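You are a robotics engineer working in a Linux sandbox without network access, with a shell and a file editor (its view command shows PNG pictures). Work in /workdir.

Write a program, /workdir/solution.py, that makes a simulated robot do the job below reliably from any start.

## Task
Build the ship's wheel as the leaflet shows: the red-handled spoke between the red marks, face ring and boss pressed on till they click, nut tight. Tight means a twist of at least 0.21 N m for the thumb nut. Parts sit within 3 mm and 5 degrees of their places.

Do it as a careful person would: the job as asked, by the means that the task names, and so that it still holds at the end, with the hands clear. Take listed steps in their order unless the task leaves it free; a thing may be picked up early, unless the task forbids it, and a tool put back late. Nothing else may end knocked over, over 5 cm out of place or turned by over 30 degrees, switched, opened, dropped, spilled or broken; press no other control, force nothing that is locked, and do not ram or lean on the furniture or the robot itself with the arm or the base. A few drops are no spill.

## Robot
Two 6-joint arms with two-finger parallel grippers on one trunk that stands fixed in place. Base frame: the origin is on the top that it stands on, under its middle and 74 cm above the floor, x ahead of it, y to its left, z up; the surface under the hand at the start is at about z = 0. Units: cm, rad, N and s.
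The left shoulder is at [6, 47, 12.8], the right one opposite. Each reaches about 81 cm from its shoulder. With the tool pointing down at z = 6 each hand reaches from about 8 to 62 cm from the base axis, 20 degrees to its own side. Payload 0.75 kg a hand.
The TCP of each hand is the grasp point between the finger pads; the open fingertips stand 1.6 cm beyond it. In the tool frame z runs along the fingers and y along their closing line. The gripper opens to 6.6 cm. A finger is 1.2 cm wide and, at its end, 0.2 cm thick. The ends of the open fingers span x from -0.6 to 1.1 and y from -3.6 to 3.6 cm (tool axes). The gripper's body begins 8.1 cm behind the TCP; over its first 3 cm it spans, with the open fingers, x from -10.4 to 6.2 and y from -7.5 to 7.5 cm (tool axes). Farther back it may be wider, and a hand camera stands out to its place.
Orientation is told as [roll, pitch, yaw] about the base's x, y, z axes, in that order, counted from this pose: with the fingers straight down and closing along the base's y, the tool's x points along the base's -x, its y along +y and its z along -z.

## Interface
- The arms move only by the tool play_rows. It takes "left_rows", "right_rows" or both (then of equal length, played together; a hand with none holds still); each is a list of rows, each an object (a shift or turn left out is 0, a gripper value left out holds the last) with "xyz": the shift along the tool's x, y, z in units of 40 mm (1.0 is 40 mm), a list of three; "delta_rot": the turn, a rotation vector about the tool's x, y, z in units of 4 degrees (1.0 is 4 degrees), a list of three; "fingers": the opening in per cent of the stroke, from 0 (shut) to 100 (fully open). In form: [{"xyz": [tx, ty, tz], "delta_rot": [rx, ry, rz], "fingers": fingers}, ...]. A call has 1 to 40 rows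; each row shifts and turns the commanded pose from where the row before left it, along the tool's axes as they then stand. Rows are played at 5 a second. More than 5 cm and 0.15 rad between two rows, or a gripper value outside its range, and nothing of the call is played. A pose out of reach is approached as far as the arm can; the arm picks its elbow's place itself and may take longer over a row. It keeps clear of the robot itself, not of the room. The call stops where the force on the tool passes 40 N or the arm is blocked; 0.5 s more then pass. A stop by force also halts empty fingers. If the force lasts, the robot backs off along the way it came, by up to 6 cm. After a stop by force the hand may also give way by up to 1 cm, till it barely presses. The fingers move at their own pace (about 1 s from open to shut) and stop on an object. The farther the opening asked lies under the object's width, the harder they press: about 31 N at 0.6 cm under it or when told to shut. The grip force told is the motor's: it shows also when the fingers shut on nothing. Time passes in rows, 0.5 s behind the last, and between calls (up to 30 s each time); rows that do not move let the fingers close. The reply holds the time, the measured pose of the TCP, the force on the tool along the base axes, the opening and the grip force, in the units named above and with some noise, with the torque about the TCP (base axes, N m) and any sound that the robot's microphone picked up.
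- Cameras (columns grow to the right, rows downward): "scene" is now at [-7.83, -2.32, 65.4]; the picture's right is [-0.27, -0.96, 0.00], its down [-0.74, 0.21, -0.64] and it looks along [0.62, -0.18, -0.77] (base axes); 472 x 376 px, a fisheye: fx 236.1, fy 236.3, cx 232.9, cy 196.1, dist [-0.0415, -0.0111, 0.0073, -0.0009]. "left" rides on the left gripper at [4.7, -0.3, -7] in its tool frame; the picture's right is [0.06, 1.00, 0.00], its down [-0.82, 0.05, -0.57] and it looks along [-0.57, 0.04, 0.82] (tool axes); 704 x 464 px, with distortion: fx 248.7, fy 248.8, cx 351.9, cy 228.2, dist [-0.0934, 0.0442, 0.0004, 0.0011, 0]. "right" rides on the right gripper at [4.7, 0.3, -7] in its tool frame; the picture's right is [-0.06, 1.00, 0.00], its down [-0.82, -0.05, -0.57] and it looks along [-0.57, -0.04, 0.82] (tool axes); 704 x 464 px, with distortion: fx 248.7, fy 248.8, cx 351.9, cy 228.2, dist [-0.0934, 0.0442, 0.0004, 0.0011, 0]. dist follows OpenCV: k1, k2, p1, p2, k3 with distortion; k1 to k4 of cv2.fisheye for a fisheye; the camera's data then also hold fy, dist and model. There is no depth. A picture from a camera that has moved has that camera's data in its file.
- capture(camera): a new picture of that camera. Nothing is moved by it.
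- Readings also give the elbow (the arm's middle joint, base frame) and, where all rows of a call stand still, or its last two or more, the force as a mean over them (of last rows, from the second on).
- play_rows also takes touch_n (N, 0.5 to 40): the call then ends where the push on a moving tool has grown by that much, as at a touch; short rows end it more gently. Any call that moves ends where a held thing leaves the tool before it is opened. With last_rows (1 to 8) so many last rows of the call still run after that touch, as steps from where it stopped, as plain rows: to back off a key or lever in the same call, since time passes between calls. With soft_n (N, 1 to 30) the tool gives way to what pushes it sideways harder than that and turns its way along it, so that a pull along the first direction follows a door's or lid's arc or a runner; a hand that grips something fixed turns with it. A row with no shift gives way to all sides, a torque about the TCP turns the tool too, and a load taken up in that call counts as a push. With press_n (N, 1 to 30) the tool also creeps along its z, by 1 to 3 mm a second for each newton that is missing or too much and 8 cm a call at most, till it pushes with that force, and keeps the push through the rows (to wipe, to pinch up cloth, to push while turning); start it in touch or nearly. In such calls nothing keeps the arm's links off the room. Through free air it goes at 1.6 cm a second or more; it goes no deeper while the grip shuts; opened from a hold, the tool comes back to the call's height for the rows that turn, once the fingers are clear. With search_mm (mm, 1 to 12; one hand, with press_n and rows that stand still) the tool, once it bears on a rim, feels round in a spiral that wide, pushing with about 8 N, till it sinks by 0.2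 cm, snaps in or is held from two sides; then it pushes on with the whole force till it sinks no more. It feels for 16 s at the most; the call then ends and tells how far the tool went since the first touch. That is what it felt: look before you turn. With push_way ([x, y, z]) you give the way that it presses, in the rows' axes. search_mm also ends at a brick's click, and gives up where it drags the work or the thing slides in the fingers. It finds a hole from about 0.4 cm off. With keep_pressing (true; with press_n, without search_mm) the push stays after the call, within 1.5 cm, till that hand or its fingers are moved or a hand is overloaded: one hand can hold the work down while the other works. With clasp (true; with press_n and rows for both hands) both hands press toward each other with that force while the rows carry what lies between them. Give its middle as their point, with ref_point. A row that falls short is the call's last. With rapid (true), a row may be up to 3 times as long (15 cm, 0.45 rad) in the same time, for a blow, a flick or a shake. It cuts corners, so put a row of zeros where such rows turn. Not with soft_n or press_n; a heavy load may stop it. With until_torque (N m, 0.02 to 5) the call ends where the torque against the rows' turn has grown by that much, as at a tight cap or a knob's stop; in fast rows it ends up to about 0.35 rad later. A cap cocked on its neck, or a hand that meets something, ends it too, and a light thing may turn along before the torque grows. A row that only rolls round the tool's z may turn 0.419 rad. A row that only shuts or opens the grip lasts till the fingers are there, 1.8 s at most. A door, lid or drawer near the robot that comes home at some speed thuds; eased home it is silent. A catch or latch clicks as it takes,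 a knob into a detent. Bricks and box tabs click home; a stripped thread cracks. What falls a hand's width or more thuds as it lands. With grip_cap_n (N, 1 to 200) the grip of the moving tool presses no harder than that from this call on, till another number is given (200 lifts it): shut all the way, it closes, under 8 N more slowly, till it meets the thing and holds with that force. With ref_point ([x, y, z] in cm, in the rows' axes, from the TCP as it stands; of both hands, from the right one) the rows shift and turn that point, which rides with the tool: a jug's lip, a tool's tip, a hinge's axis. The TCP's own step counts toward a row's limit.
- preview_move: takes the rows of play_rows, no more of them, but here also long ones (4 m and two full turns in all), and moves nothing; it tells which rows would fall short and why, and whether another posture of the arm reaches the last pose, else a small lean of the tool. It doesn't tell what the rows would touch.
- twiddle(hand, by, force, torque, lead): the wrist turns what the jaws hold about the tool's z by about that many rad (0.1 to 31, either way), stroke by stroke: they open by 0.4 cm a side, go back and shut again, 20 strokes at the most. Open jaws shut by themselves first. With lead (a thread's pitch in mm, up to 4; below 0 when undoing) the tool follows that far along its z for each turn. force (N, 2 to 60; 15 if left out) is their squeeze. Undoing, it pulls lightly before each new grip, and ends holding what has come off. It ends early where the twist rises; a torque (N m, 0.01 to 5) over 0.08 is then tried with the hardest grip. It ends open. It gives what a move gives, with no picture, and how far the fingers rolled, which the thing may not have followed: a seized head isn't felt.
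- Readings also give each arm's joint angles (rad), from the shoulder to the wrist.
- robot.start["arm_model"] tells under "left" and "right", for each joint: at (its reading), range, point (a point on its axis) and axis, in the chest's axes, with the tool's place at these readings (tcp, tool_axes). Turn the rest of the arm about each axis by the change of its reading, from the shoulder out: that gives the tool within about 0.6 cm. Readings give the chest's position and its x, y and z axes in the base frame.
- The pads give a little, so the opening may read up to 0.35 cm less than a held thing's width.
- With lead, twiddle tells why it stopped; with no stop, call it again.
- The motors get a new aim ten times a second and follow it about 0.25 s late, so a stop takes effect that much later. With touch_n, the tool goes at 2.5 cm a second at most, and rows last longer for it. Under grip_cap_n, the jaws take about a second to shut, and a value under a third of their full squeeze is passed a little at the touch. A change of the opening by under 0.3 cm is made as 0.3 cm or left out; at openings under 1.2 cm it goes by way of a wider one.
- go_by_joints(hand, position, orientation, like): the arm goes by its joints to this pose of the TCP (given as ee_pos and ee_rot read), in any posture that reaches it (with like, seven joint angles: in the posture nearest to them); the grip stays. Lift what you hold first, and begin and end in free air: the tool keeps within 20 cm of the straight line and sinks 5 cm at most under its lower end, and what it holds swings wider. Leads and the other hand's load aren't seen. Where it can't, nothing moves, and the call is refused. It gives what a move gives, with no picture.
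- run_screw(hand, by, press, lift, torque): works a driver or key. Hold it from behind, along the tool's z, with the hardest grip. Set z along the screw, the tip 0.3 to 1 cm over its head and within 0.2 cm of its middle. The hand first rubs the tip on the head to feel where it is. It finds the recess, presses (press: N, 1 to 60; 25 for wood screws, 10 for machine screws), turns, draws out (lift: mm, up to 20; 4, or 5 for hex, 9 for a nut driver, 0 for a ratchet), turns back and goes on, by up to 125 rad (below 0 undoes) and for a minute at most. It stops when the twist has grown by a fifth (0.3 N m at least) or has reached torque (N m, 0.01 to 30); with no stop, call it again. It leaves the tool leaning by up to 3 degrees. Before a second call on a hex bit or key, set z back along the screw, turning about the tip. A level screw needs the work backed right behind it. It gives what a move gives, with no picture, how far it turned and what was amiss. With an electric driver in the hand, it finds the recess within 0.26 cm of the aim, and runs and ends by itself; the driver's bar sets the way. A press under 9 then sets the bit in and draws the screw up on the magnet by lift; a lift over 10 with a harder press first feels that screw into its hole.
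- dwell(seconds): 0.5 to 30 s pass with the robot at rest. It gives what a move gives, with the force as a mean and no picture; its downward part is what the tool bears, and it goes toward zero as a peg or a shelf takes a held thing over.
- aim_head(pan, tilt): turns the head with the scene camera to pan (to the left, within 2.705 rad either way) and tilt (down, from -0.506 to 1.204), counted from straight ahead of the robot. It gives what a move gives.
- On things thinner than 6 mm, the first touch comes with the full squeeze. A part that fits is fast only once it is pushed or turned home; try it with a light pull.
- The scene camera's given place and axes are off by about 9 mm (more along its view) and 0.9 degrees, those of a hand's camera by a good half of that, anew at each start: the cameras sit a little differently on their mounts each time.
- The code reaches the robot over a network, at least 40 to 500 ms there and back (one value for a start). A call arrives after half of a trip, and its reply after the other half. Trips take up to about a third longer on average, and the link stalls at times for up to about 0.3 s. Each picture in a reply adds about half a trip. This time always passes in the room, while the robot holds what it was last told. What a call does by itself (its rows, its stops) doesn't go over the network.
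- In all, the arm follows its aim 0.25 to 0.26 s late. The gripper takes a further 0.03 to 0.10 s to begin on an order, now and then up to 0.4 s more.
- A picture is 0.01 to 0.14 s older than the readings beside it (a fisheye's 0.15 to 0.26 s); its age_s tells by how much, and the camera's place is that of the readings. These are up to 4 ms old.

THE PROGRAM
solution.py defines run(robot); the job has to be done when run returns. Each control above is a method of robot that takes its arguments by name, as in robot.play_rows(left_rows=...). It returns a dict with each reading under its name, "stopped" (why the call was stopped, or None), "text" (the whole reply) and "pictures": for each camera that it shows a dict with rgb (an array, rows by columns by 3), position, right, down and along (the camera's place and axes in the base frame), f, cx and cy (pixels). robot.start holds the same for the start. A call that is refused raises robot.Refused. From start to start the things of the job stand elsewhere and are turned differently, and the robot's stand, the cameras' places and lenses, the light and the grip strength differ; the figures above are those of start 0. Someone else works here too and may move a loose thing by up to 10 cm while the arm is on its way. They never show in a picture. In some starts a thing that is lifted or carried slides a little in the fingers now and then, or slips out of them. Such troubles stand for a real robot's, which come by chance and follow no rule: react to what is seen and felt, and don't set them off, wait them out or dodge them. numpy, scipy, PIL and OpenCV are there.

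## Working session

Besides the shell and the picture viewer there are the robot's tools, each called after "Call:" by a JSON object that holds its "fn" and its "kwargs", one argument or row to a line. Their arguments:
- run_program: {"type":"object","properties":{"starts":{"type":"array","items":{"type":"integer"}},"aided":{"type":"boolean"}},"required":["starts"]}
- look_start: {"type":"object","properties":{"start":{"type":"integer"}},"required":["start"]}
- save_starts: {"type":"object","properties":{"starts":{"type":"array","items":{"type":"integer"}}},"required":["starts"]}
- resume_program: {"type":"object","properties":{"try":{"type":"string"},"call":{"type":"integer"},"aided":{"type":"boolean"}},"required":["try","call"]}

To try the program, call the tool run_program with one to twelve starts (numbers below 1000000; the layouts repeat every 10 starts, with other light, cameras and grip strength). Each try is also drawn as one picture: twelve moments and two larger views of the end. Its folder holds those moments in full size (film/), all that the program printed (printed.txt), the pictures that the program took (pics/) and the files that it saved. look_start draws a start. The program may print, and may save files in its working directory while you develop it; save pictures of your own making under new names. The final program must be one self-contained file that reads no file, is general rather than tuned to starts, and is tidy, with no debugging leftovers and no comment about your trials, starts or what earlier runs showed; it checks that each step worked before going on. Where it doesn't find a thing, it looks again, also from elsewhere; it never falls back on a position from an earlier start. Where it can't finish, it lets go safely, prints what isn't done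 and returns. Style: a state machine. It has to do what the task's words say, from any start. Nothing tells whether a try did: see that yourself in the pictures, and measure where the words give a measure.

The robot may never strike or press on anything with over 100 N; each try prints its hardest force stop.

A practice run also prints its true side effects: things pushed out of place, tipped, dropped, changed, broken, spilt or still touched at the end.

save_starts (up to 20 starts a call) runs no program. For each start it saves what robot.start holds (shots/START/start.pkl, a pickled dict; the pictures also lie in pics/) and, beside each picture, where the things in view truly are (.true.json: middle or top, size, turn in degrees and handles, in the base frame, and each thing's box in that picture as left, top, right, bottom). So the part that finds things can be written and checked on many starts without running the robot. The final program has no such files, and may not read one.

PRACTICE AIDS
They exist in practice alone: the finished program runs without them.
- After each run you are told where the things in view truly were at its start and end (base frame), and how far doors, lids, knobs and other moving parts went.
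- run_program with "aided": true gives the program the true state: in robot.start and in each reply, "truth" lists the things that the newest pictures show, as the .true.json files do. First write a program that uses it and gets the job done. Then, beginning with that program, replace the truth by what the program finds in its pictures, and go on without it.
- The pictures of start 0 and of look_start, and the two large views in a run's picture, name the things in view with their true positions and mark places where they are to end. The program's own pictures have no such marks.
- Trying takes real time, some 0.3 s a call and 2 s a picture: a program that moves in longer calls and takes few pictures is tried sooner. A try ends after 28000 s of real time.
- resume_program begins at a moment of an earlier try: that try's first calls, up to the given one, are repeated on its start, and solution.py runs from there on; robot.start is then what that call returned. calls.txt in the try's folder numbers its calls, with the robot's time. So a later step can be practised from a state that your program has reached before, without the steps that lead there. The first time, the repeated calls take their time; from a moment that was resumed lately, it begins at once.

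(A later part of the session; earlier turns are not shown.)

```bash
cd /workdir; ls; wc -l src/*.py dev/*.py; ls runs | tail -20
```

```text
build.py
dev
pics
runs
shots
solution.py
src
start0
tmp
   105 src/a_geometry.py
   184 src/b_view.py
   160 src/c_models.py
   176 src/d_parts.py
   288 src/e_arm.py
   371 src/f_job.py
    40 dev/base0.py
    46 dev/base1.py
    86 dev/core.py
    49 dev/debug.py
    26 dev/e1.py
    18 dev/e2.py
    32 dev/e3.py
    26 dev/e4.py
    64 dev/ffit.py
    19 dev/kerr.py
    20 dev/kerr2.py
    34 dev/kin.py
    63 dev/lathe.py
    36 dev/lathe2.py
    45 dev/lathe3.py
    38 dev/lathe4.py
    52 dev/models.py
    12 dev/mont.py
    16 dev/sag.py
    20 dev/show.py
    37 dev/wba.py
   105 dev/wfit.py
    22 dev/x1.py
    89 dev/x2.py
    64 dev/x3.py
    24 dev/x4.py
     4 dev/x5.py
  2371 total
002_start1
003_start0
004_start0
005_start10
005_start8
006_start10
007_start10
008_start10
009_start10
010_start10
011_start1
011_start13
```

```bash
cd /workdir; cat src/a_geometry.py src/e_arm.py
```

```text
"""Builds the ship's wheel: spokes, face ring, hub plate, thumb nut and boss.

The parts are found by fitting models of their edges to the pictures. The same fits calibrate each
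arm and its camera. A state machine takes the leaflet's steps in order and checks each of them.
Lengths are in cm, angles in rad; a pose is a 4 x 4 matrix, in the base frame unless named otherwise.
"""
from functools import cached_property

import cv2
import numpy as np
from numpy.linalg import inv, norm
from scipy.optimize import least_squares
from scipy.spatial.transform import Rotation

PI = np.pi
UP = np.array([0.0, 0.0, 1.0])
DOWNWARD = np.diag([-1.0, 1.0, -1.0])


class Trouble(Exception):
    """A step did not go as planned."""


# ---------------------------------------------------------------- geometry

def pose(position=(0, 0, 0), rotation=np.eye(3)):
    result = np.eye(4)
    result[:3, :3], result[:3, 3] = rotation, position
    return result


def turn(vector):
    return cv2.Rodrigues(np.array(vector, float))[0]


def turn_z(angle):
    return turn([0, 0, angle])


def turn_vector(rotation):
    return Rotation.from_matrix(rotation).as_rotvec()


def nudge(six):
    return pose(six[:3], turn(six[3:6]))


def shifted(frame, shift):
    return pose(shift) @ frame


def lifted(frame, height):
    return shifted(frame, max(0, height - frame[2, 3]) * UP)


def difference(goal, now):
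    """Shift and turn, along the base axes, that lead from one pose to another."""
    return np.r_[goal[:3, 3] - now[:3, 3], turn_vector(goal[:3, :3] @ now[:3, :3].T)]


def carry(frame, points):
    return np.asarray(points) @ frame[:3, :3].T + frame[:3, 3]


def unit(vectors):
    return vectors / np.maximum(norm(vectors, axis=-1, keepdims=True), 1e-9)


def heading(angle):
    return np.array([np.cos(angle), np.sin(angle), 0.0])


def bearing(vector):
    return np.arctan2(vector[1], vector[0])


def wrap(angle, period=2 * PI):
    return (angle + period / 2) % period - period / 2


def turn_between(start, end):
    axis = np.cross(start, end)
    return turn(unit(axis) * np.arctan2(norm(axis), np.dot(start, end)))


def level(position, yaw=0.0):
    return pose(position, turn_z(yaw))


def levelled(frame):
    return level(frame[:3, 3], bearing(frame[:, 0]))


def tilt(frame):
    return np.arccos(np.clip(frame[2, 2], -1, 1))


def tool_axes(yaw, pitch=0.0):
    """Fingers down, the camera looking along yaw; a positive pitch makes it look more steeply down."""
    return turn_z(yaw) @ turn([0, pitch, 0]) @ DOWNWARD


def slopes(function, at, step=1e-4):
    value = function(at)
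    return value, np.array([(function(at + step * e) - value) / step for e in np.eye(len(at))]).T


# ---------------------------------------------------------------- the arms

class Chain:
    """The kinematics of one arm."""
    LIVE = [0, 1, 3, 4, 5, 6]

    def __init__(self, model, chest):
        self.at, self.limits = np.array(model["at"])[self.LIVE], np.array(model["range"])[self.LIVE]
        self.points = np.array(model["point"])[self.LIVE] + chest
        self.axes = unit(np.array(model["axis"])[self.LIVE])
        self.home = pose(model["tcp"] + chest, Rotation.from_matrix(np.array(model["tool_axes"]).T).as_matrix())

    def unfold(self, joints):
        """The tool's pose, and a point and the axis of each joint."""
        frame, points, axes = np.eye(4), [], []
        for axis, point, change in zip(self.axes, self.points, joints - self.at):
            points.append(carry(frame, point))
            axes.append(frame[:3, :3] @ axis)
            rotation = turn(axis * change)
            frame = frame @ pose(point - rotation @ point, rotation)
        return frame @ self.home, np.array(points), np.array(axes)

    def forward(self, joints):
        return self.unfold(joints)[0]

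    def jacobian(self, joints):
        tool, points, axes = self.unfold(joints)
        return np.c_[np.cross(axes, tool[:3, 3] - points), axes].T

    def inverse(self, goal, seed):
        """The joint angles next to seed that give a pose; None where it is out of reach."""
        joints = np.array(seed, float)
        for _ in range(40):
            step = np.linalg.lstsq(self.jacobian(joints), difference(goal, self.forward(joints)), rcond=None)[0]
            joints += step * min(1, 0.4 / (np.abs(step).max() + 1e-9))
            if np.abs(step).max() < 1e-4:
                return joints
        return None


def finger_outline(opening):
    """The fingers' edges in the tool's frame, each running so that the finger lies on the side of its normal."""
    edges = []
    for side in (1, -1):
        y = opening / 2
        for start, end, count in (((0.811, y, 1.6), (-0.169, y, 1.6), 6), ((-0.169, y, 1.6), (-2.57, y + 0.666, -5), 24),
                                  ((1.433, y + 1.551, -1.5), (0.811, y + 0.197, 1.6), 20)):
            ends = np.array([start, end]) * [1, side, 1]
            edges.append(line_edge(*ends[::side], count))
    return np.vstack(edges)


class Arm:
    """One arm with its camera. Its goals and views are in true poses, as far as its calibration goes."""
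    STROKE = 6.6
    STIFFNESS = np.array([97.0, 69.0, 100.0, 30.0, 40.0, 10.0])
    BODY = np.array([(-10.4, 0, -9), (6.2, 0, -8)] + [(x, y, -9) for x in (-3, 3) for y in (-7.5, 0, 7.5)])

    def __init__(self, robot, side):
        self.robot, self.side = robot, side
        self.sign = 1 if side == "left" else -1
        self.chain = Chain(robot.start["arm_model"][side], np.array(robot.start["chest position"]))
        sin, cos = np.sin(0.6127), np.cos(0.6127)
        self.given_mount = (pose(rotation=turn_z(-0.0602 * self.sign))
                            @ pose((4.75, 0, -7.027), [[0, -cos, -sin], [1, 0, 0], [0, -sin, cos]]))
        self.mount = self.finger_mount = self.given_mount
        self.offsets = np.zeros(6)
        self.learnt, self.lesson = np.zeros((2, 6)), None
        self.take(robot.start)
        self.upright = self.joints.copy()
        self.rebase()

    @property
    def shoulder(self):
        return self.chain.points[1]

    @property
    def tool(self):
        return self.chain.forward(self.joints + self.offsets)

    def take(self, reply):
        self.reply = reply
        read = pose(reply[self.side + "_ee_pos"],
                    Rotation.from_euler("xyz", reply[self.side + "_ee_rot"]).as_matrix() @ DOWNWARD)
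        angles = np.array(reply[self.side + "_joint angles"])[Chain.LIVE]
        solved = self.chain.inverse(read, angles)
        self.joints = solved if solved is not None and np.abs(solved - angles).max() < 0.01 else angles
        self.opening = reply[self.side + "_opening"]

    # Seeing

    def look(self):
        view = View(self.robot.capture(camera=self.side)["pictures"][self.side])
        solved = self.chain.inverse(view.pose @ inv(self.given_mount), self.joints)
        self.joints = self.joints if solved is None else solved
        view.joints, view.tool = self.joints, self.tool
        view.pose = view.tool @ self.mount
        for side in (1, -1):
            y = self.opening / 2
            corners = [(-2.57, y + 0.67, -5), (-0.17, y, 1.6), (0.81, y, 1.6), (0.81, y + 0.2, 1.6), (1.57, y + 1.86, -2.2),
                       (1.57, y + 5, -2.2), (1.57, y + 9, -2.2), (-2.57, y + 9, -5), (-2.57, y + 4, -5)]
            view.hide(view.project(carry(view.tool, np.array(corners) * [1, side, 1])))
        if DEBUG: DEBUG.view(self, view)  #DBG
        return view

    def calibrate_mount(self, views, openings):
        """Finds where the camera sits on the hand from the fingers' outline; gives the share of it that was found."""
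        def placed(view, opening, change):
            view.pose = pose(self.given_mount[:3, 3] + change[:3], turn(change[3:]) @ self.given_mount[:3, :3])
            return view.place_edges(np.eye(4), finger_outline(opening))

        def contrast(change):
            pixels, normals = placed(views[0], openings[0], change)
            return (views[0].sample(pixels - 3 * normals, shade) - views[0].sample(pixels + 3 * normals, shade)).mean()

        def misses(change):
            return np.concatenate([((placed(view, opening, change)[0] - targets) * normals).sum(1) * weights
                                   for view, opening, targets, normals, weights in matches])

        shade = cv2.GaussianBlur(np.clip(views[0].image.max(2), 50, 120), (0, 0), 2)
        steps = np.arange(-1.5, 1.51, 0.15)
        change = max((np.array([x, y, z, 0, 0, 0]) for x in steps for y in steps[3:-3] for z in steps[::2]), key=contrast)
        for reach in (6, 4, 3, 2):
            matches = []
            for view, opening in zip(views, openings):
                pixels, normals = placed(view, opening, change)
                targets, strength = view.find_edges(pixels, normals, reach, darker_ahead=True)
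                matches.append((view, opening, targets, normals, np.sqrt(np.minimum(strength / 0.15, 1))))
            change = least_squares(lambda six: np.r_[misses(six), 0.3 * six / [0.5, 0.5, 0.5, 0.006, 0.006, 0.006]],
                                   change, loss="cauchy", f_scale=0.3 * reach).x
        share = np.mean(np.abs(misses(change)) < 0.7)
        self.mount = self.finger_mount = views[0].pose
        return share

    def calibrate_joints(self, sightings):
        """Fits the joints' offsets to sightings (joint angles, pose in the camera) of the resting wheel.

        Gives the largest miss that is left, in cm.
        """
        top = pose(WheelShape.TOP * UP)

        def misses(values):
            wheel = level((values[12], values[13], 0), values[14]) @ top
            mount = self.finger_mount @ nudge(values[6:12])
            return np.array([difference(self.chain.forward(joints + values[:6]) @ mount @ seen @ top, wheel)
                             for joints, seen in sightings])

        first = self.chain.forward(sightings[0][0] + self.offsets) @ self.mount @ sightings[0][1]
        doubt = [0.015, 0.015, 0.015, 0.05, 0.05, 0.05, 0.05, 0.05, 0.1, 0.003, 0.003, 0.003]
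        values = least_squares(lambda values: np.r_[(misses(values) / np.repeat([0.07, 0.004], 3)).ravel(),
                                                    values[:12] / doubt],
                               np.r_[self.offsets, np.zeros(6), first[:2, 3], bearing(first[:, 0])], loss="soft_l1").x
        worst = norm(misses(values)[:, :3], axis=1).max()
        if DEBUG: DEBUG.log("calibration", self.side, np.degrees(values[:6]), values[6:], misses(values).std(0))  #DBG
        self.offsets, self.mount = values[:6], self.finger_mount @ nudge(values[6:12])
        return worst

    # Moving

    def solve(self, goal):
        """The joint readings for a true pose of the tool; None where the arm can't hold it well."""
        joints = self.chain.inverse(goal, self.upright)
        if joints is None:
            return None
        joints = wrap(joints - self.offsets)
        inside = np.all((joints > self.chain.limits[:, 0] + 0.1) & (joints < self.chain.limits[:, 1] - 0.1))
        return joints if inside and joints[2] > 0.55 and joints[4] > 0.15 else None

    def lead(self, joints, ways):
        """How far each motor's aim must lead its joint, against load and friction, to move it that way or hold it."""
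        tool, points, _ = self.chain.unfold(joints)
        reach, forearm = norm((tool[:3, 3] - points[1])[:2]), norm((tool[:3, 3] - points[2])[:2])
        middle = np.array([0, -0.47 * reach, -0.25 * forearm, 0, 1, 0]) / 1000
        half = np.array([3, 0.41 * reach, 0.25 * forearm, 3, 2, 2.5]) / 1000
        return middle + ways * half + (self.learnt[0] * (1 - ways) + self.learnt[1] * (1 + ways)) / 2

    def learn(self):
        """Corrects the leads by what the last free move fell short."""
        if self.lesson is not None:
            goal, ways = self.lesson
            short = np.clip(goal - self.joints, -0.01, 0.01)
            self.learnt += 0.8 * short * np.array([ways < 0, ways > 0])
            if DEBUG: DEBUG.lesson(self, goal, ways)  #DBG
        self.lesson = None

    def rows_to(self, aims, least=1):
        """Rows that lead the motors' aim through the given joint angles, at least so many for each."""
        rows = []
        for aim in map(self.chain.forward, aims):
            step = inv(self.aim) @ aim
            spin = turn_vector(step[:3, :3])
            count = max(least, int(max(norm(step[:3, 3]) / 4.8, norm(spin) / 0.145)) + 1)
            rows += [{"xyz": (turn(-spin * i / count) @ step[:3, 3] / count / 4).tolist(),
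                      "delta_rot": (np.degrees(spin) / count / 4).tolist()} for i in range(count)]
            self.aim = aim
        return rows

    def rows_to_push(self, force, count):
        """Rows that bring the tool's push on what it rests on to that many newtons, straight down."""
        give = self.chain.jacobian(self.joints)[:3].T @ (-force * UP) / 100 / self.STIFFNESS
        self.lesson = None
        return self.rows_to([self.joints + self.lead(self.joints, np.clip(give / 0.01, -1, 1)) + give], count)

    def rebase(self):
        """After a stop or a move that the robot led, its aim is only roughly known."""
        self.aim = self.chain.forward(self.joints + self.lead(self.joints, np.zeros(6)))
        self.lesson, self.aim_known = None, False

    def restore_aim(self):
        """Sets the aim anew, in free air."""
        if not self.aim_known:
            try:
                self.take(self.robot.go_by_joints(
                    hand=self.side, position=self.aim[:3, 3].tolist(), like=self.reply[self.side + "_joint angles"],
                    orientation=Rotation.from_matrix(self.aim[:3, :3] @ DOWNWARD).as_euler("xyz").tolist()))
                self.lesson, self.aim_known = None, True
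            except self.robot.Refused:
                pass

    def path_to(self, goals, step):
        """Joint readings along straight lines through the goals."""
        path = [self.joints]
        for goal in goals:
            first, last = path[-1], self.solve(goal)
            if last is None:
                raise Trouble(f"the {self.side} hand can't reach {goal[:3, 3].round()}")
            start = self.chain.forward(first + self.offsets)[:3, 3]
            count = int(max(norm(goal[:3, 3] - start) / step, np.abs(last - first).max() / 0.12)) + 1
            for share in np.arange(1, count + 1) / count:
                between = first + share * (last - first) + self.offsets
                frame = pose(start + share * (goal[:3, 3] - start), self.chain.forward(between)[:3, :3])
                solved = self.chain.inverse(frame, between)
                path.append((between if solved is None else solved) - self.offsets)
        return path

    def move(self, *goals, step=2.5, free=True):
        """Moves through the goals; step is the way for one row. A free move expects no contact."""
        self.learn()
        path = self.path_to(goals, step)
        ways, at, aims = np.zeros(6), path[0], []
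        for joints in path[1:]:
            moving = np.abs(joints - at) > 0.0004
            ways, at = np.where(moving, np.sign(joints - at), ways), np.where(moving, joints, at)
            if not aims:
                aims.append(path[0] + self.lead(path[0], ways))
            aims.append(joints + self.lead(joints, ways))
        aims += [aims[-1]] * 2
        if free:
            aims.append(path[-1] + self.lead(path[-1], np.zeros(6)))
        play({self: self.rows_to(aims)})
        self.lesson = (path[-1], ways) if free else None

    def set_opening(self, opening, **options):
        play({self: [{"fingers": 100 * opening / self.STROKE}] * 2}, **options)

    def travel(self, goal, height=11.0):
        """Goes to a pose by way of the given height."""
        now = self.tool
        if now[2, 3] < height - 1 and self.solve(lifted(now, height)) is not None:
            self.move(lifted(now, height), step=1.5)
        self.restore_aim()
        over = lifted(goal, height)
        self.move(*([over] if self.solve(over) is not None else []), goal)

    def settle(self, goal, tolerance=0.12):
        """Corrects what a move fell short, going by the readings."""
        for _ in range(3):
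            if norm(difference(goal, self.tool)[:3]) > tolerance:
                self.move(goal)


def play(rows, **options):
    """Plays rows, given by arm; tells whether a click was heard meanwhile."""
    clicked = False
    for first in range(0, max(map(len, rows.values())), 40):
        reply = next(iter(rows)).robot.play_rows(
            **{arm.side + "_rows": rows[arm][first:first + 40] for arm in rows}, **options)
        clicked |= "click" in reply["text"]
        stopped = reply["stopped"] or next((key for key in reply if "out of reach" in key), None)
        for arm in rows:
            arm.take(reply)
            if stopped:
                arm.rebase()
        if stopped:
            raise Trouble(f"a move was stopped: {stopped}")
    return clicked
```

```bash
cd /workdir; cat src/f_job.py; cat dev/debug.py dev/x5.py build.py
```

```text
# ---------------------------------------------------------------- the job

class Step:
    """One part and its place on the wheel, with how it is handled.

    grasps: (pose of the tool on the part, cost). turns: turns about its z that leave the part's place the same.
    width: the opening at which it is held. gape: the opening around it. hover: the height over its place at
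    which it is lined up. play: how far it may shift and turn in the fingers, along its own axes.
    """

    def __init__(self, part, place, grasps, turns, width, gape, hover, play):
        self.part, self.place, self.grasps, self.turns = part, place, grasps, turns
        self.width, self.gape, self.hover, self.play = width, gape, hover, np.array(play)


def grasp_at(point, yaw, pitch=0.0):
    """The tool's pose with the middle of its fingertips at a point."""
    axes = tool_axes(yaw, pitch)
    return pose(point - 1.6 * axes[:, 2], axes)


def leaflet_steps():
    clock = np.arange(12) * PI / 6
    round_play = (0.15, 0.15, 0.1, 0.03, 0.03, 0.001)

    def round_grasps(height, pitches):
        return [(grasp_at(height * UP, yaw, pitch), 2 * abs(pitch)) for yaw in clock for pitch in pitches]

    spoke_grasps = [(grasp_at(-0.8 * UP, yaw, pitch), abs(pitch) + 0.05 * yaw)
                    for yaw in (0, PI) for pitch in (0, 0.15, -0.15, 0.3, -0.3)]
    ring_grasps = [(grasp_at(eyelet * [1, 1, 0] + 0.05 * UP, bearing(eyelet) + side), 0)
                   for eyelet in EYELETS for side in (PI / 2, -PI / 2)]
    spokes = [Step(SPOKE if k else RED_SPOKE, level(5.33 * heading(k * PI / 4) + 2.63 * UP, k * PI / 4), spoke_grasps,
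                   [0], 1.25, 3.2, 1.6, (0.3, 0.1, 0.05, 0.001, 0.05, 0.02)) for k in range(8)]
    return spokes + [
        Step(RING, level(3.25 * UP, PI / 8), ring_grasps, clock[::3], 2.0, 4.4, 1.4, (1, 1, 1, 0.1, 0.1, 0.1)),
        Step(PLATE, pose(3.3 * UP), round_grasps(0.15, (0, 0.25, -0.25)), clock, 5.3, 6.6, 3.3, round_play),
        Step(NUT, pose(4.3 * UP), round_grasps(0.2, (0,)), clock, 2.75, 4.8, 2.3, round_play),
        Step(BOSS, pose(5.3 * UP), round_grasps(0.15, (0, 0.25, -0.25)), clock, 2.4, 4.4, 1.3, round_play)]


def offset(place, frame):
    """Shift and turn of a frame from a place, along the place's axes."""
    away = inv(place) @ frame
    return np.r_[away[:3, 3], turn_vector(away[:3, :3])]


class Job:
    """The state machine. Each state is a method that returns the next one."""

    def __init__(self, robot):
        self.robot = robot
        self.left, self.right = Arm(robot, "left"), Arm(robot, "right")
        self.arm = self.left
        self.wheel, self.wheel_at = Wheel(), {}
        self.steps = leaflet_steps()
        self.lying = self.grasp = self.place = self.held = None

    @property
    def step(self):
        return self.steps[0]

    @property
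    def part(self):
        return self.step.part

    @property
    def other(self):
        return self.right if self.arm is self.left else self.left

    def run(self):
        state = self.find_wheel
        while state:
            if DEBUG: DEBUG.state(self, state)  #DBG
            state = state()

    # Room and reach

    def reachable(self, arm, goal):
        """The joint readings for a pose that the arm reaches with its hand clear of the trunk and the table."""
        body = carry(goal, Arm.BODY)
        return arm.solve(goal) if norm(body[:, :2], axis=1).min() > 7 and body[:, 2].min() > 6.5 else None

    def strain(self, arm, goal):
        """How awkward a pose and the way down to it are; infinite where they can't be had."""
        solved = [self.reachable(arm, shifted(goal, height * UP)) for height in (0, 4.5)]
        if solved[0] is None or solved[1] is None:
            return np.inf
        forward = carry(goal, Arm.BODY)[:, 0].max()
        return max(0, 0.85 - solved[1][2]) + 0.03 * abs(solved[0][5]) + 0.05 * max(0, forward - 46)

    def viewpoint(self, arm, target, distance, yaw):
        """A pose in which the hand's camera has a target in sight above the fingers, or None."""
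        away = unit((target - arm.shoulder) * [1, 1, 0])
        for lean in (0, 0.15, 0.3, 0.45, 0.6):
            axes = turn(np.cross(away, UP) * lean) @ tool_axes(yaw, 0.25)
            goal = pose(target - axes @ (distance * np.array([-0.33, 0, 0.94]) + arm.mount[:3, 3]), axes)
            if self.reachable(arm, goal) is not None and carry(goal, Arm.BODY)[:, 0].max() < 50:
                return goal
        return None

    def park(self, arm):
        if arm.tool[1, 3] * arm.sign < 28 or arm.tool[2, 3] < 16:
            arm.travel(pose((26, 33 * arm.sign, 20), tool_axes(0)), 16)

    def use(self, arm):
        self.arm = arm
        self.park(self.other)

    # The wheel

    def sight_wheel(self, arm, view):
        """Brings the wheel's pose up to date from a view."""
        before = self.wheel_at[arm]
        fit = self.wheel.follow(view, before)
        if not fit.good(0.6, 80):
            fit = self.wheel.find(view, before[:3, 3], bearing(before[:, 0]))
        if DEBUG: DEBUG.log("wheel", fit.quality, fit.count, DEBUG.mm(offset(before, fit.pose)))  #DBG
        if not fit.good(0.6, 80):
            raise Trouble("the wheel is not where it was")
        change = inv(before) @ fit.pose
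        if norm(change[:2, 3]) > 0.4 or abs(bearing(change[:, 0])) > 0.04:
            self.wheel_at = {one: at @ level(change[:3, 3] * [1, 1, 0], bearing(change[:, 0]))
                             for one, at in self.wheel_at.items()}
        self.wheel_at[arm] = fit.pose

    def find_wheel(self):
        scene = View(self.robot.start["pictures"]["scene"])
        self.wheel_at = dict.fromkeys((self.left, self.right), self.wheel.sweep(scene, (28, 0), 30, 0, 1)[0])
        return self.calibrate

    def calibrate(self):
        for arm in (self.right, self.left):
            self.use(arm)
            self.park(arm)
            views, openings = [], []
            for opening in (2.5, Arm.STROKE):
                arm.set_opening(opening)
                views.insert(0, arm.look())
                openings.insert(0, arm.opening)
            if arm.calibrate_mount(views, openings) < 0.7:
                raise Trouble("the fingers can't be made out")
            sightings, yaw_seen = [], None
            for yaw, distance in ((0, 26), (-1.5, 20), (-2.4, 16), (0.1, 14), (1.2, 18)):
                middle = self.wheel_at[arm][:3, 3]
                goal = self.viewpoint(arm, middle + 3 * UP, distance, yaw * arm.sign)
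                if goal is not None:
                    arm.travel(goal, 14)
                    view = arm.look()
                    fit = self.wheel.find(view, middle, yaw_seen)
                    if fit.good():
                        sightings.append((view.joints, inv(view.pose) @ fit.pose))
                        worst = arm.calibrate_joints(sightings)
                        self.wheel_at[arm] = arm.tool @ arm.mount @ sightings[-1][1]
                        yaw_seen = bearing(self.wheel_at[arm][:, 0])
                        if DEBUG: DEBUG.log("sighting", arm.side, fit.quality, worst, self.wheel_at[arm][:3, 3])  #DBG
        return self.find_part

    # Taking a part

    def find_part(self):
        if not self.steps:
            return self.finish
        arm = self.left if self.part.shape is SPOKE_SHAPE else self.right
        self.use(arm)
        arm.set_opening(Arm.STROKE)
        for x, y in ((31, 36), (30, 46), (40, 24), (20, 24)):
            target = np.array([x, y * arm.sign, 2.0])
            arm.travel(self.viewpoint(arm, target, 28, 0))
            fits = self.part.find_all(arm.look(), target, 20, 6)
            if DEBUG: DEBUG.log("found", [(round(float(f.quality), 2), f.pose[:3, 3].round(1).tolist()) for f in fits[:4]])  #DBG
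            if fits:
                self.lying = levelled(fits[0].pose)
                return self.plan_grasp
        raise Trouble(f"the {self.part.name} can't be found")

    def plan_grasp(self):
        arm, step = self.arm, self.step
        places = [step.place @ level((0, 0, 0), angle) for angle in step.turns]
        options = []
        for grasp, cost in step.grasps:
            cost += self.strain(arm, self.lying @ grasp)
            if np.isfinite(cost):
                for place in places:
                    there = self.wheel_at[arm] @ place @ grasp
                    swing = abs(wrap(bearing(there[:, 0]) - bearing((self.lying @ grasp)[:, 0])))
                    options.append((cost + self.strain(arm, there) + 0.03 * swing
                                    + 0.1 * (self.part is RING) * -there[1, 3] * arm.sign, grasp, place))
        cost, self.grasp, self.place = min(options, key=lambda option: option[0], default=(np.inf, None, None))
        if not np.isfinite(cost):
            raise Trouble(f"the {self.part.name} is out of reach")
        return self.approach

    def sight_lying(self, view):
        spread = (1, 1, 0.5, 0.03, 0.03, 0.1 if self.part.period else 0.001)
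        if self.part is RING and norm(view.eye - self.lying[:3, 3]) < 19:
            fit = fit_outline(view, RING_SHAPE, self.lying, (0.2, 0.2, 0.1, 0.002, 0.002, 0.005), (3, 2, 2))
        else:
            fit = self.part.fit(view, [self.lying], spread, 12)
        if DEBUG: DEBUG.log("lying", fit.quality, fit.count, fit.pose[:3, 3], DEBUG.mm(offset(self.lying, fit.pose)))  #DBG
        if not (fit.good(0.55) and self.part.looks_right(view, fit.pose)):
            raise Trouble(f"the {self.part.name} is not where it was")
        self.lying = levelled(fit.pose)

    def approach(self):
        arm = self.arm
        if self.part is RING:
            arm.travel(self.viewpoint(arm, self.lying[:3, 3], 21, bearing(-(self.lying @ self.grasp)[:, 0])))
            self.sight_lying(arm.look())
        arm.travel(shifted(self.lying @ self.grasp, 4 * UP))
        arm.set_opening(self.step.gape)
        for _ in range(4):
            self.sight_lying(arm.look())
            over = shifted(self.lying @ self.grasp, 4 * UP)
            miss = difference(over, arm.tool)
            if norm(miss[:2]) < 0.2 and abs(miss[5]) < 0.03:
                break
            arm.move(over)
        return self.grip

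    def grip(self):
        arm, goal = self.arm, self.lying @ self.grasp
        arm.move(shifted(goal, 1.5 * UP), step=1)
        arm.settle(shifted(goal, 1.5 * UP), 0.15)
        arm.move(goal, step=0.5)
        arm.settle(goal)
        arm.set_opening(0)
        self.held = inv(arm.tool) @ self.lying
        self.held[1, 3] = inv(self.grasp)[1, 3]
        if DEBUG: DEBUG.log("gripped", arm.opening, DEBUG.mm(offset(inv(self.grasp), self.held)))  #DBG
        self.feel_held()
        arm.move(shifted(arm.tool, 3 * UP), step=1)
        self.feel_held()
        return self.carry

    def feel_held(self):
        if abs(self.arm.opening - self.step.width) > 0.35:
            raise Trouble(f"the {self.part.name} is not in the fingers")

    # Putting it on the wheel

    def goal(self, height):
        """The tool's pose for the held part to be that high over its place."""
        return self.wheel_at[self.arm] @ shifted(self.place, height * UP) @ inv(self.held)

    def watch_from_the_side(self, arm):
        axes = turn([-0.5 * arm.sign, 0, 0]) @ tool_axes(0, 0.25)
        eye = self.wheel_at[arm][:3, 3] + 4 * UP - 24 * axes @ [-0.3, 0, 0.95]
        arm.set_opening(Arm.STROKE)
        arm.travel(pose(eye - axes @ arm.mount[:3, 3], axes), 16)

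    def carry(self):
        if self.part is RING:
            self.watch_from_the_side(self.other)
            self.sight_wheel(self.other, self.other.look())
        self.arm.travel(self.goal(self.step.hover + 2.5))
        self.feel_held()
        return self.line_up

    def measure(self):
        """Sees the held part and the wheel in one picture; gives the part's offset from its place."""
        arm = self.arm
        self.feel_held()
        view = arm.look()
        if self.part is RING:
            eye = self.other
            view = eye.look()
            guess = self.wheel_at[eye] @ inv(self.wheel_at[arm]) @ arm.tool @ self.held
            fit = RING.fit(view, [guess], self.step.play, 12)
        else:
            eye = arm
            fit = fit_outline(view, self.part.shape, arm.tool @ self.held, self.step.play)
        if DEBUG: DEBUG.log("held", fit.quality, fit.count, DEBUG.mm(offset(inv(self.grasp), inv(arm.tool) @ self.wheel_at[arm] @ inv(self.wheel_at[eye]) @ fit.pose)))  #DBG
        if not fit.good(0.5):
            raise Trouble(f"the {self.part.name} can't be made out in the fingers")
        self.part.shape.hide_in(view, fit.pose)
        self.sight_wheel(eye, view)
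        on_wheel = inv(self.wheel_at[eye]) @ fit.pose
        self.held = inv(arm.tool) @ self.wheel_at[arm] @ on_wheel
        if DEBUG: DEBUG.log("  off", DEBUG.mm(offset(self.place, on_wheel)), DEBUG.brief(self.part))  #DBG
        return offset(self.place, on_wheel)

    def line_up(self):
        arm, hover = self.arm, self.step.hover
        self.measure()
        arm.move(self.goal(hover), step=1)
        for _ in range(8):
            miss = self.measure()
            spin = miss[5] if len(self.step.turns) < 12 else 0
            if norm(miss[:2]) < 0.07 and abs(miss[2] - hover) < 0.25 and norm([*miss[3:5], 2 * spin]) < 0.02:
                break
            arm.move(self.goal(hover))
        return self.lower

    def lower(self):
        arm = self.arm
        rest = {RING: 0.25, NUT: 1.6, BOSS: 0.3}.get(self.part, 0)
        arm.move(self.goal(rest - 0.2), step=0.35, free=False)
        miss = self.measure()
        if miss[2] > rest + 0.25:
            play({arm: arm.rows_to_push(4, 4) + arm.rows_to_push(4, 2)})
            self.measure()
        return {RING: self.press_ring, NUT: self.screw_nut, BOSS: self.press_boss}.get(self.part, self.release)

    def let_go(self):
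        arm = self.arm
        play({arm: arm.rows_to_push(0, 2)})
        arm.set_opening(min(self.step.width + 1.5, Arm.STROKE))
        arm.move(shifted(arm.tool, 4 * UP), step=1)

    def release(self):
        self.let_go()
        return self.check

    def press_ring(self):
        self.let_go()
        arms = (self.arm, self.other)
        for arm in arms:
            arm.set_opening(0)
            goal = grasp_at(self.wheel_at[arm][:3, 3] + [0, 8.5 * arm.sign, 4.7], 0)
            arm.travel(shifted(goal, UP))
            arm.settle(shifted(goal, UP))
            arm.move(shifted(goal, -0.3 * UP), step=0.5, free=False)
        for force in (5, 10, 15, 20, 25):
            clicked = play({arm: arm.rows_to_push(force, 5) + [{}] * 3 for arm in arms})
            if DEBUG: DEBUG.log("press", force, clicked, [(arm.tool[:3, 3], arm.reply[arm.side + "_ft_force"]) for arm in arms])  #DBG
            if clicked:
                break
        play({arm: arm.rows_to_push(0, 5) for arm in arms})
        for arm in arms:
            arm.move(shifted(arm.tool, 4 * UP), step=1)
        self.use(self.arm)
        self.watch_from_the_side(self.arm)
        return self.check

    def screw_nut(self):
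        arm = self.arm
        for by in (6.28, 12.56, 31, 31):
            arm.take(self.robot.twiddle(hand=arm.side, by=by, lead=2, torque=0.3))
            if DEBUG: DEBUG.log("twiddle", arm.tool[:3, 3], arm.opening, DEBUG.brief(self.part)); arm.look(); DEBUG.log(DEBUG.brief(self.part), DEBUG.brief(self.wheel))  #DBG
        arm.rebase()
        self.let_go()
        return self.check

    def press_boss(self):
        arm = self.arm
        for force in (5, 10, 15, 20, 25):
            clicked = play({arm: arm.rows_to_push(force, 5) + [{}] * 3})
            if DEBUG: DEBUG.log("press", force, clicked, arm.tool[:3, 3], arm.reply[arm.side + "_ft_force"])  #DBG
            self.measure()
            if clicked:
                break
        return self.release

    def check(self):
        arm = self.arm
        view = arm.look()
        self.wheel.shape.add(self.part.shape, self.place, self.part.shape is not SPOKE_SHAPE)
        self.sight_wheel(arm, view)
        place = self.wheel_at[arm] @ self.place
        fit = self.part.fit(view, [place], (1, 1, 0.3, 0.03, 0.03, 0.1 if self.part.period else 0.001), 8)
        if DEBUG: DEBUG.log("CHECK", self.part.name, fit.quality, DEBUG.mm(offset(place, fit.pose)), DEBUG.brief(self.part))  #DBG
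        self.steps.pop(0)
        return self.find_part

    def finish(self):
        for arm in (self.arm, self.other):
            self.park(arm)
        print("The wheel is built.")
import pickle, time, os
np.set_printoptions(precision=3, suppress=True, linewidth=220)
class Spy:
    def __init__(s, robot):
        s.r = robot; s.start = robot.start; s.Refused = robot.Refused; s.n = 0; s.t = robot.start.get('time', 0); s.truth = robot.start.get('truth')
    def __getattr__(s, name):
        def call(**k):
            brief = {a: (len(b) if a.endswith('rows') and isinstance(b, list) else b) for a, b in k.items() if a not in ('like', 'position', 'orientation')}
            try: r = getattr(s.r, name)(**k)
            except s.Refused as e:
                DEBUG.log('REFUSED', name, brief, e); raise
            s.n += 1; s.t = r.get('time', s.t); s.truth = r.get('truth') or s.truth
            if name == 'capture': s.rgb = r['pictures'][k['camera']]
            extra = {a: b for a, b in r.items() if not a.startswith(('left_', 'right_', 'chest', 'head', 'left joints', 'right joints')) and a not in ('time', 'text', 'pictures', 'truth', 'taken') and b is not None}
            h = k.get('hand') or ('left' if 'left_rows' in k else 'right')
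            print(s.n, s.t, name, brief, *([r[h + '_ee_pos'], 'F', r[h + '_ft_force'], 'M', r[h + '_moment'], r[h + '_opening'], r[h + '_grip_force']] if h + '_ee_pos' in r else []), extra or '', file=DEBUG.calls, flush=True)
            if extra: DEBUG.log('   >>', name, extra)
            return r
        return call
class Debug:
    def __init__(s):
        s.f = open('log.txt', 'w'); s.calls = open('mycalls.txt', 'w'); s.les = open('lessons.txt', 'w'); s.k = 0; s.robot = None; os.makedirs('v', exist_ok=True); s.pending = None
    def wrap(s, robot):
        s.robot = Spy(robot); return s.robot
    def log(s, *a):
        print('[%d %.0f v%d]' % (s.robot.n, s.robot.t, s.k), *[np.round(x, 3) if isinstance(x, (float, np.floating)) else x for x in a], file=s.f, flush=True)
    def view(s, arm, view):
        s.flush(); s.k += 1; view.number = s.k; view.fits = []; pic = s.robot.rgb
        cv2.imwrite('v/%03d.jpg' % s.k, pic['rgb'][..., ::-1], [1, 95])
        s.pending = (view, dict({a: b for a, b in pic.items() if a != 'rgb'}, pose=view.pose.copy(), tool=view.tool, hidden=cv2.imencode('.png', view.hidden)[1], side=arm and arm.side, opening=arm and arm.opening, truth=s.robot.truth))
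        s.flush()
    def flush(s):
        if s.pending: pickle.dump(dict(s.pending[1], fits=s.pending[0].fits), open('v/%03d.pkl' % s.pending[0].number, 'wb'))
    def fit(s, view, frame, points, found, name):
        if hasattr(view, 'fits'): view.fits.append((name, frame, view.project(carry(frame, points)).astype(np.float16), found))
    def lesson(s, arm, goal, ways):
        print(s.robot.n, arm.side[0], ways.astype(int), ((goal - arm.joints) * 1000).round(1), (10 * difference(arm.chain.forward(goal), arm.chain.forward(arm.joints))[:3]).round(1), (arm.learnt * 1000).round(0).ravel(), file=s.les, flush=True)
    def true(s, name):
        return [t for t in (s.robot.truth or []) if t['name'] == name]
DEBUG = Debug()
def _mm(six): return np.r_[six[:3] * 10, np.degrees(six[3:])].round(1)
def _brief(part):
    name = {'boss': 'red boss', 'red-handled spoke': 'red handled spoke'}.get(part.name, part.name); w = DEBUG.true('wheel back')
    T = DEBUG.true(name)
    if name == 'spoke' and w: T = [t for t in T if norm(np.subtract(t['centre'], w[0]['centre'])) < 13 and abs(wrap(np.radians(t['yaw'] - w[0]['yaw']) - bearing(DEBUG.job.step.place[:, 0]))) < .35]
    return ' '.join('T%s %d/%d' % (np.round(np.array(t['centre']) - ([*w[0]['centre'][:2], 0] if w and name != 'wheel back' else 0), 1).tolist(), t['yaw'], t['tilt']) for t in T)
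def _state(job, state):
    DEBUG.job = job; DEBUG.log('==', state.__name__, job.part.name if job.steps else '', len(job.steps), job.arm.side)
DEBUG.mm, DEBUG.brief, DEBUG.state = _mm, _brief, _state
def run(robot):
    job = Job(DEBUG.wrap(robot)); job.steps = job.steps[8:]
    try: job.run()
    finally: DEBUG.flush()
"""build.py [dev file ...]: with files, a practice build; without, the final one."""
import sys, glob, re
text = ''.join(open(f).read() for f in sorted(glob.glob('/workdir/src/*.py')))
if len(sys.argv) > 1:
    text += '\n\n' + open('/workdir/dev/debug.py').read()
    for f in sys.argv[1:]: text += '\n\n' + open('/workdir/dev/' + f).read()
else:
    text = ''.join(l for l in text.splitlines(True) if not l.rstrip().endswith('#DBG'))
    assert 'DEBUG' not in text
compile(text, 'solution.py', 'exec')
open('/workdir/solution.py', 'w').write(text)
print(len(text.splitlines()), 'lines')
```

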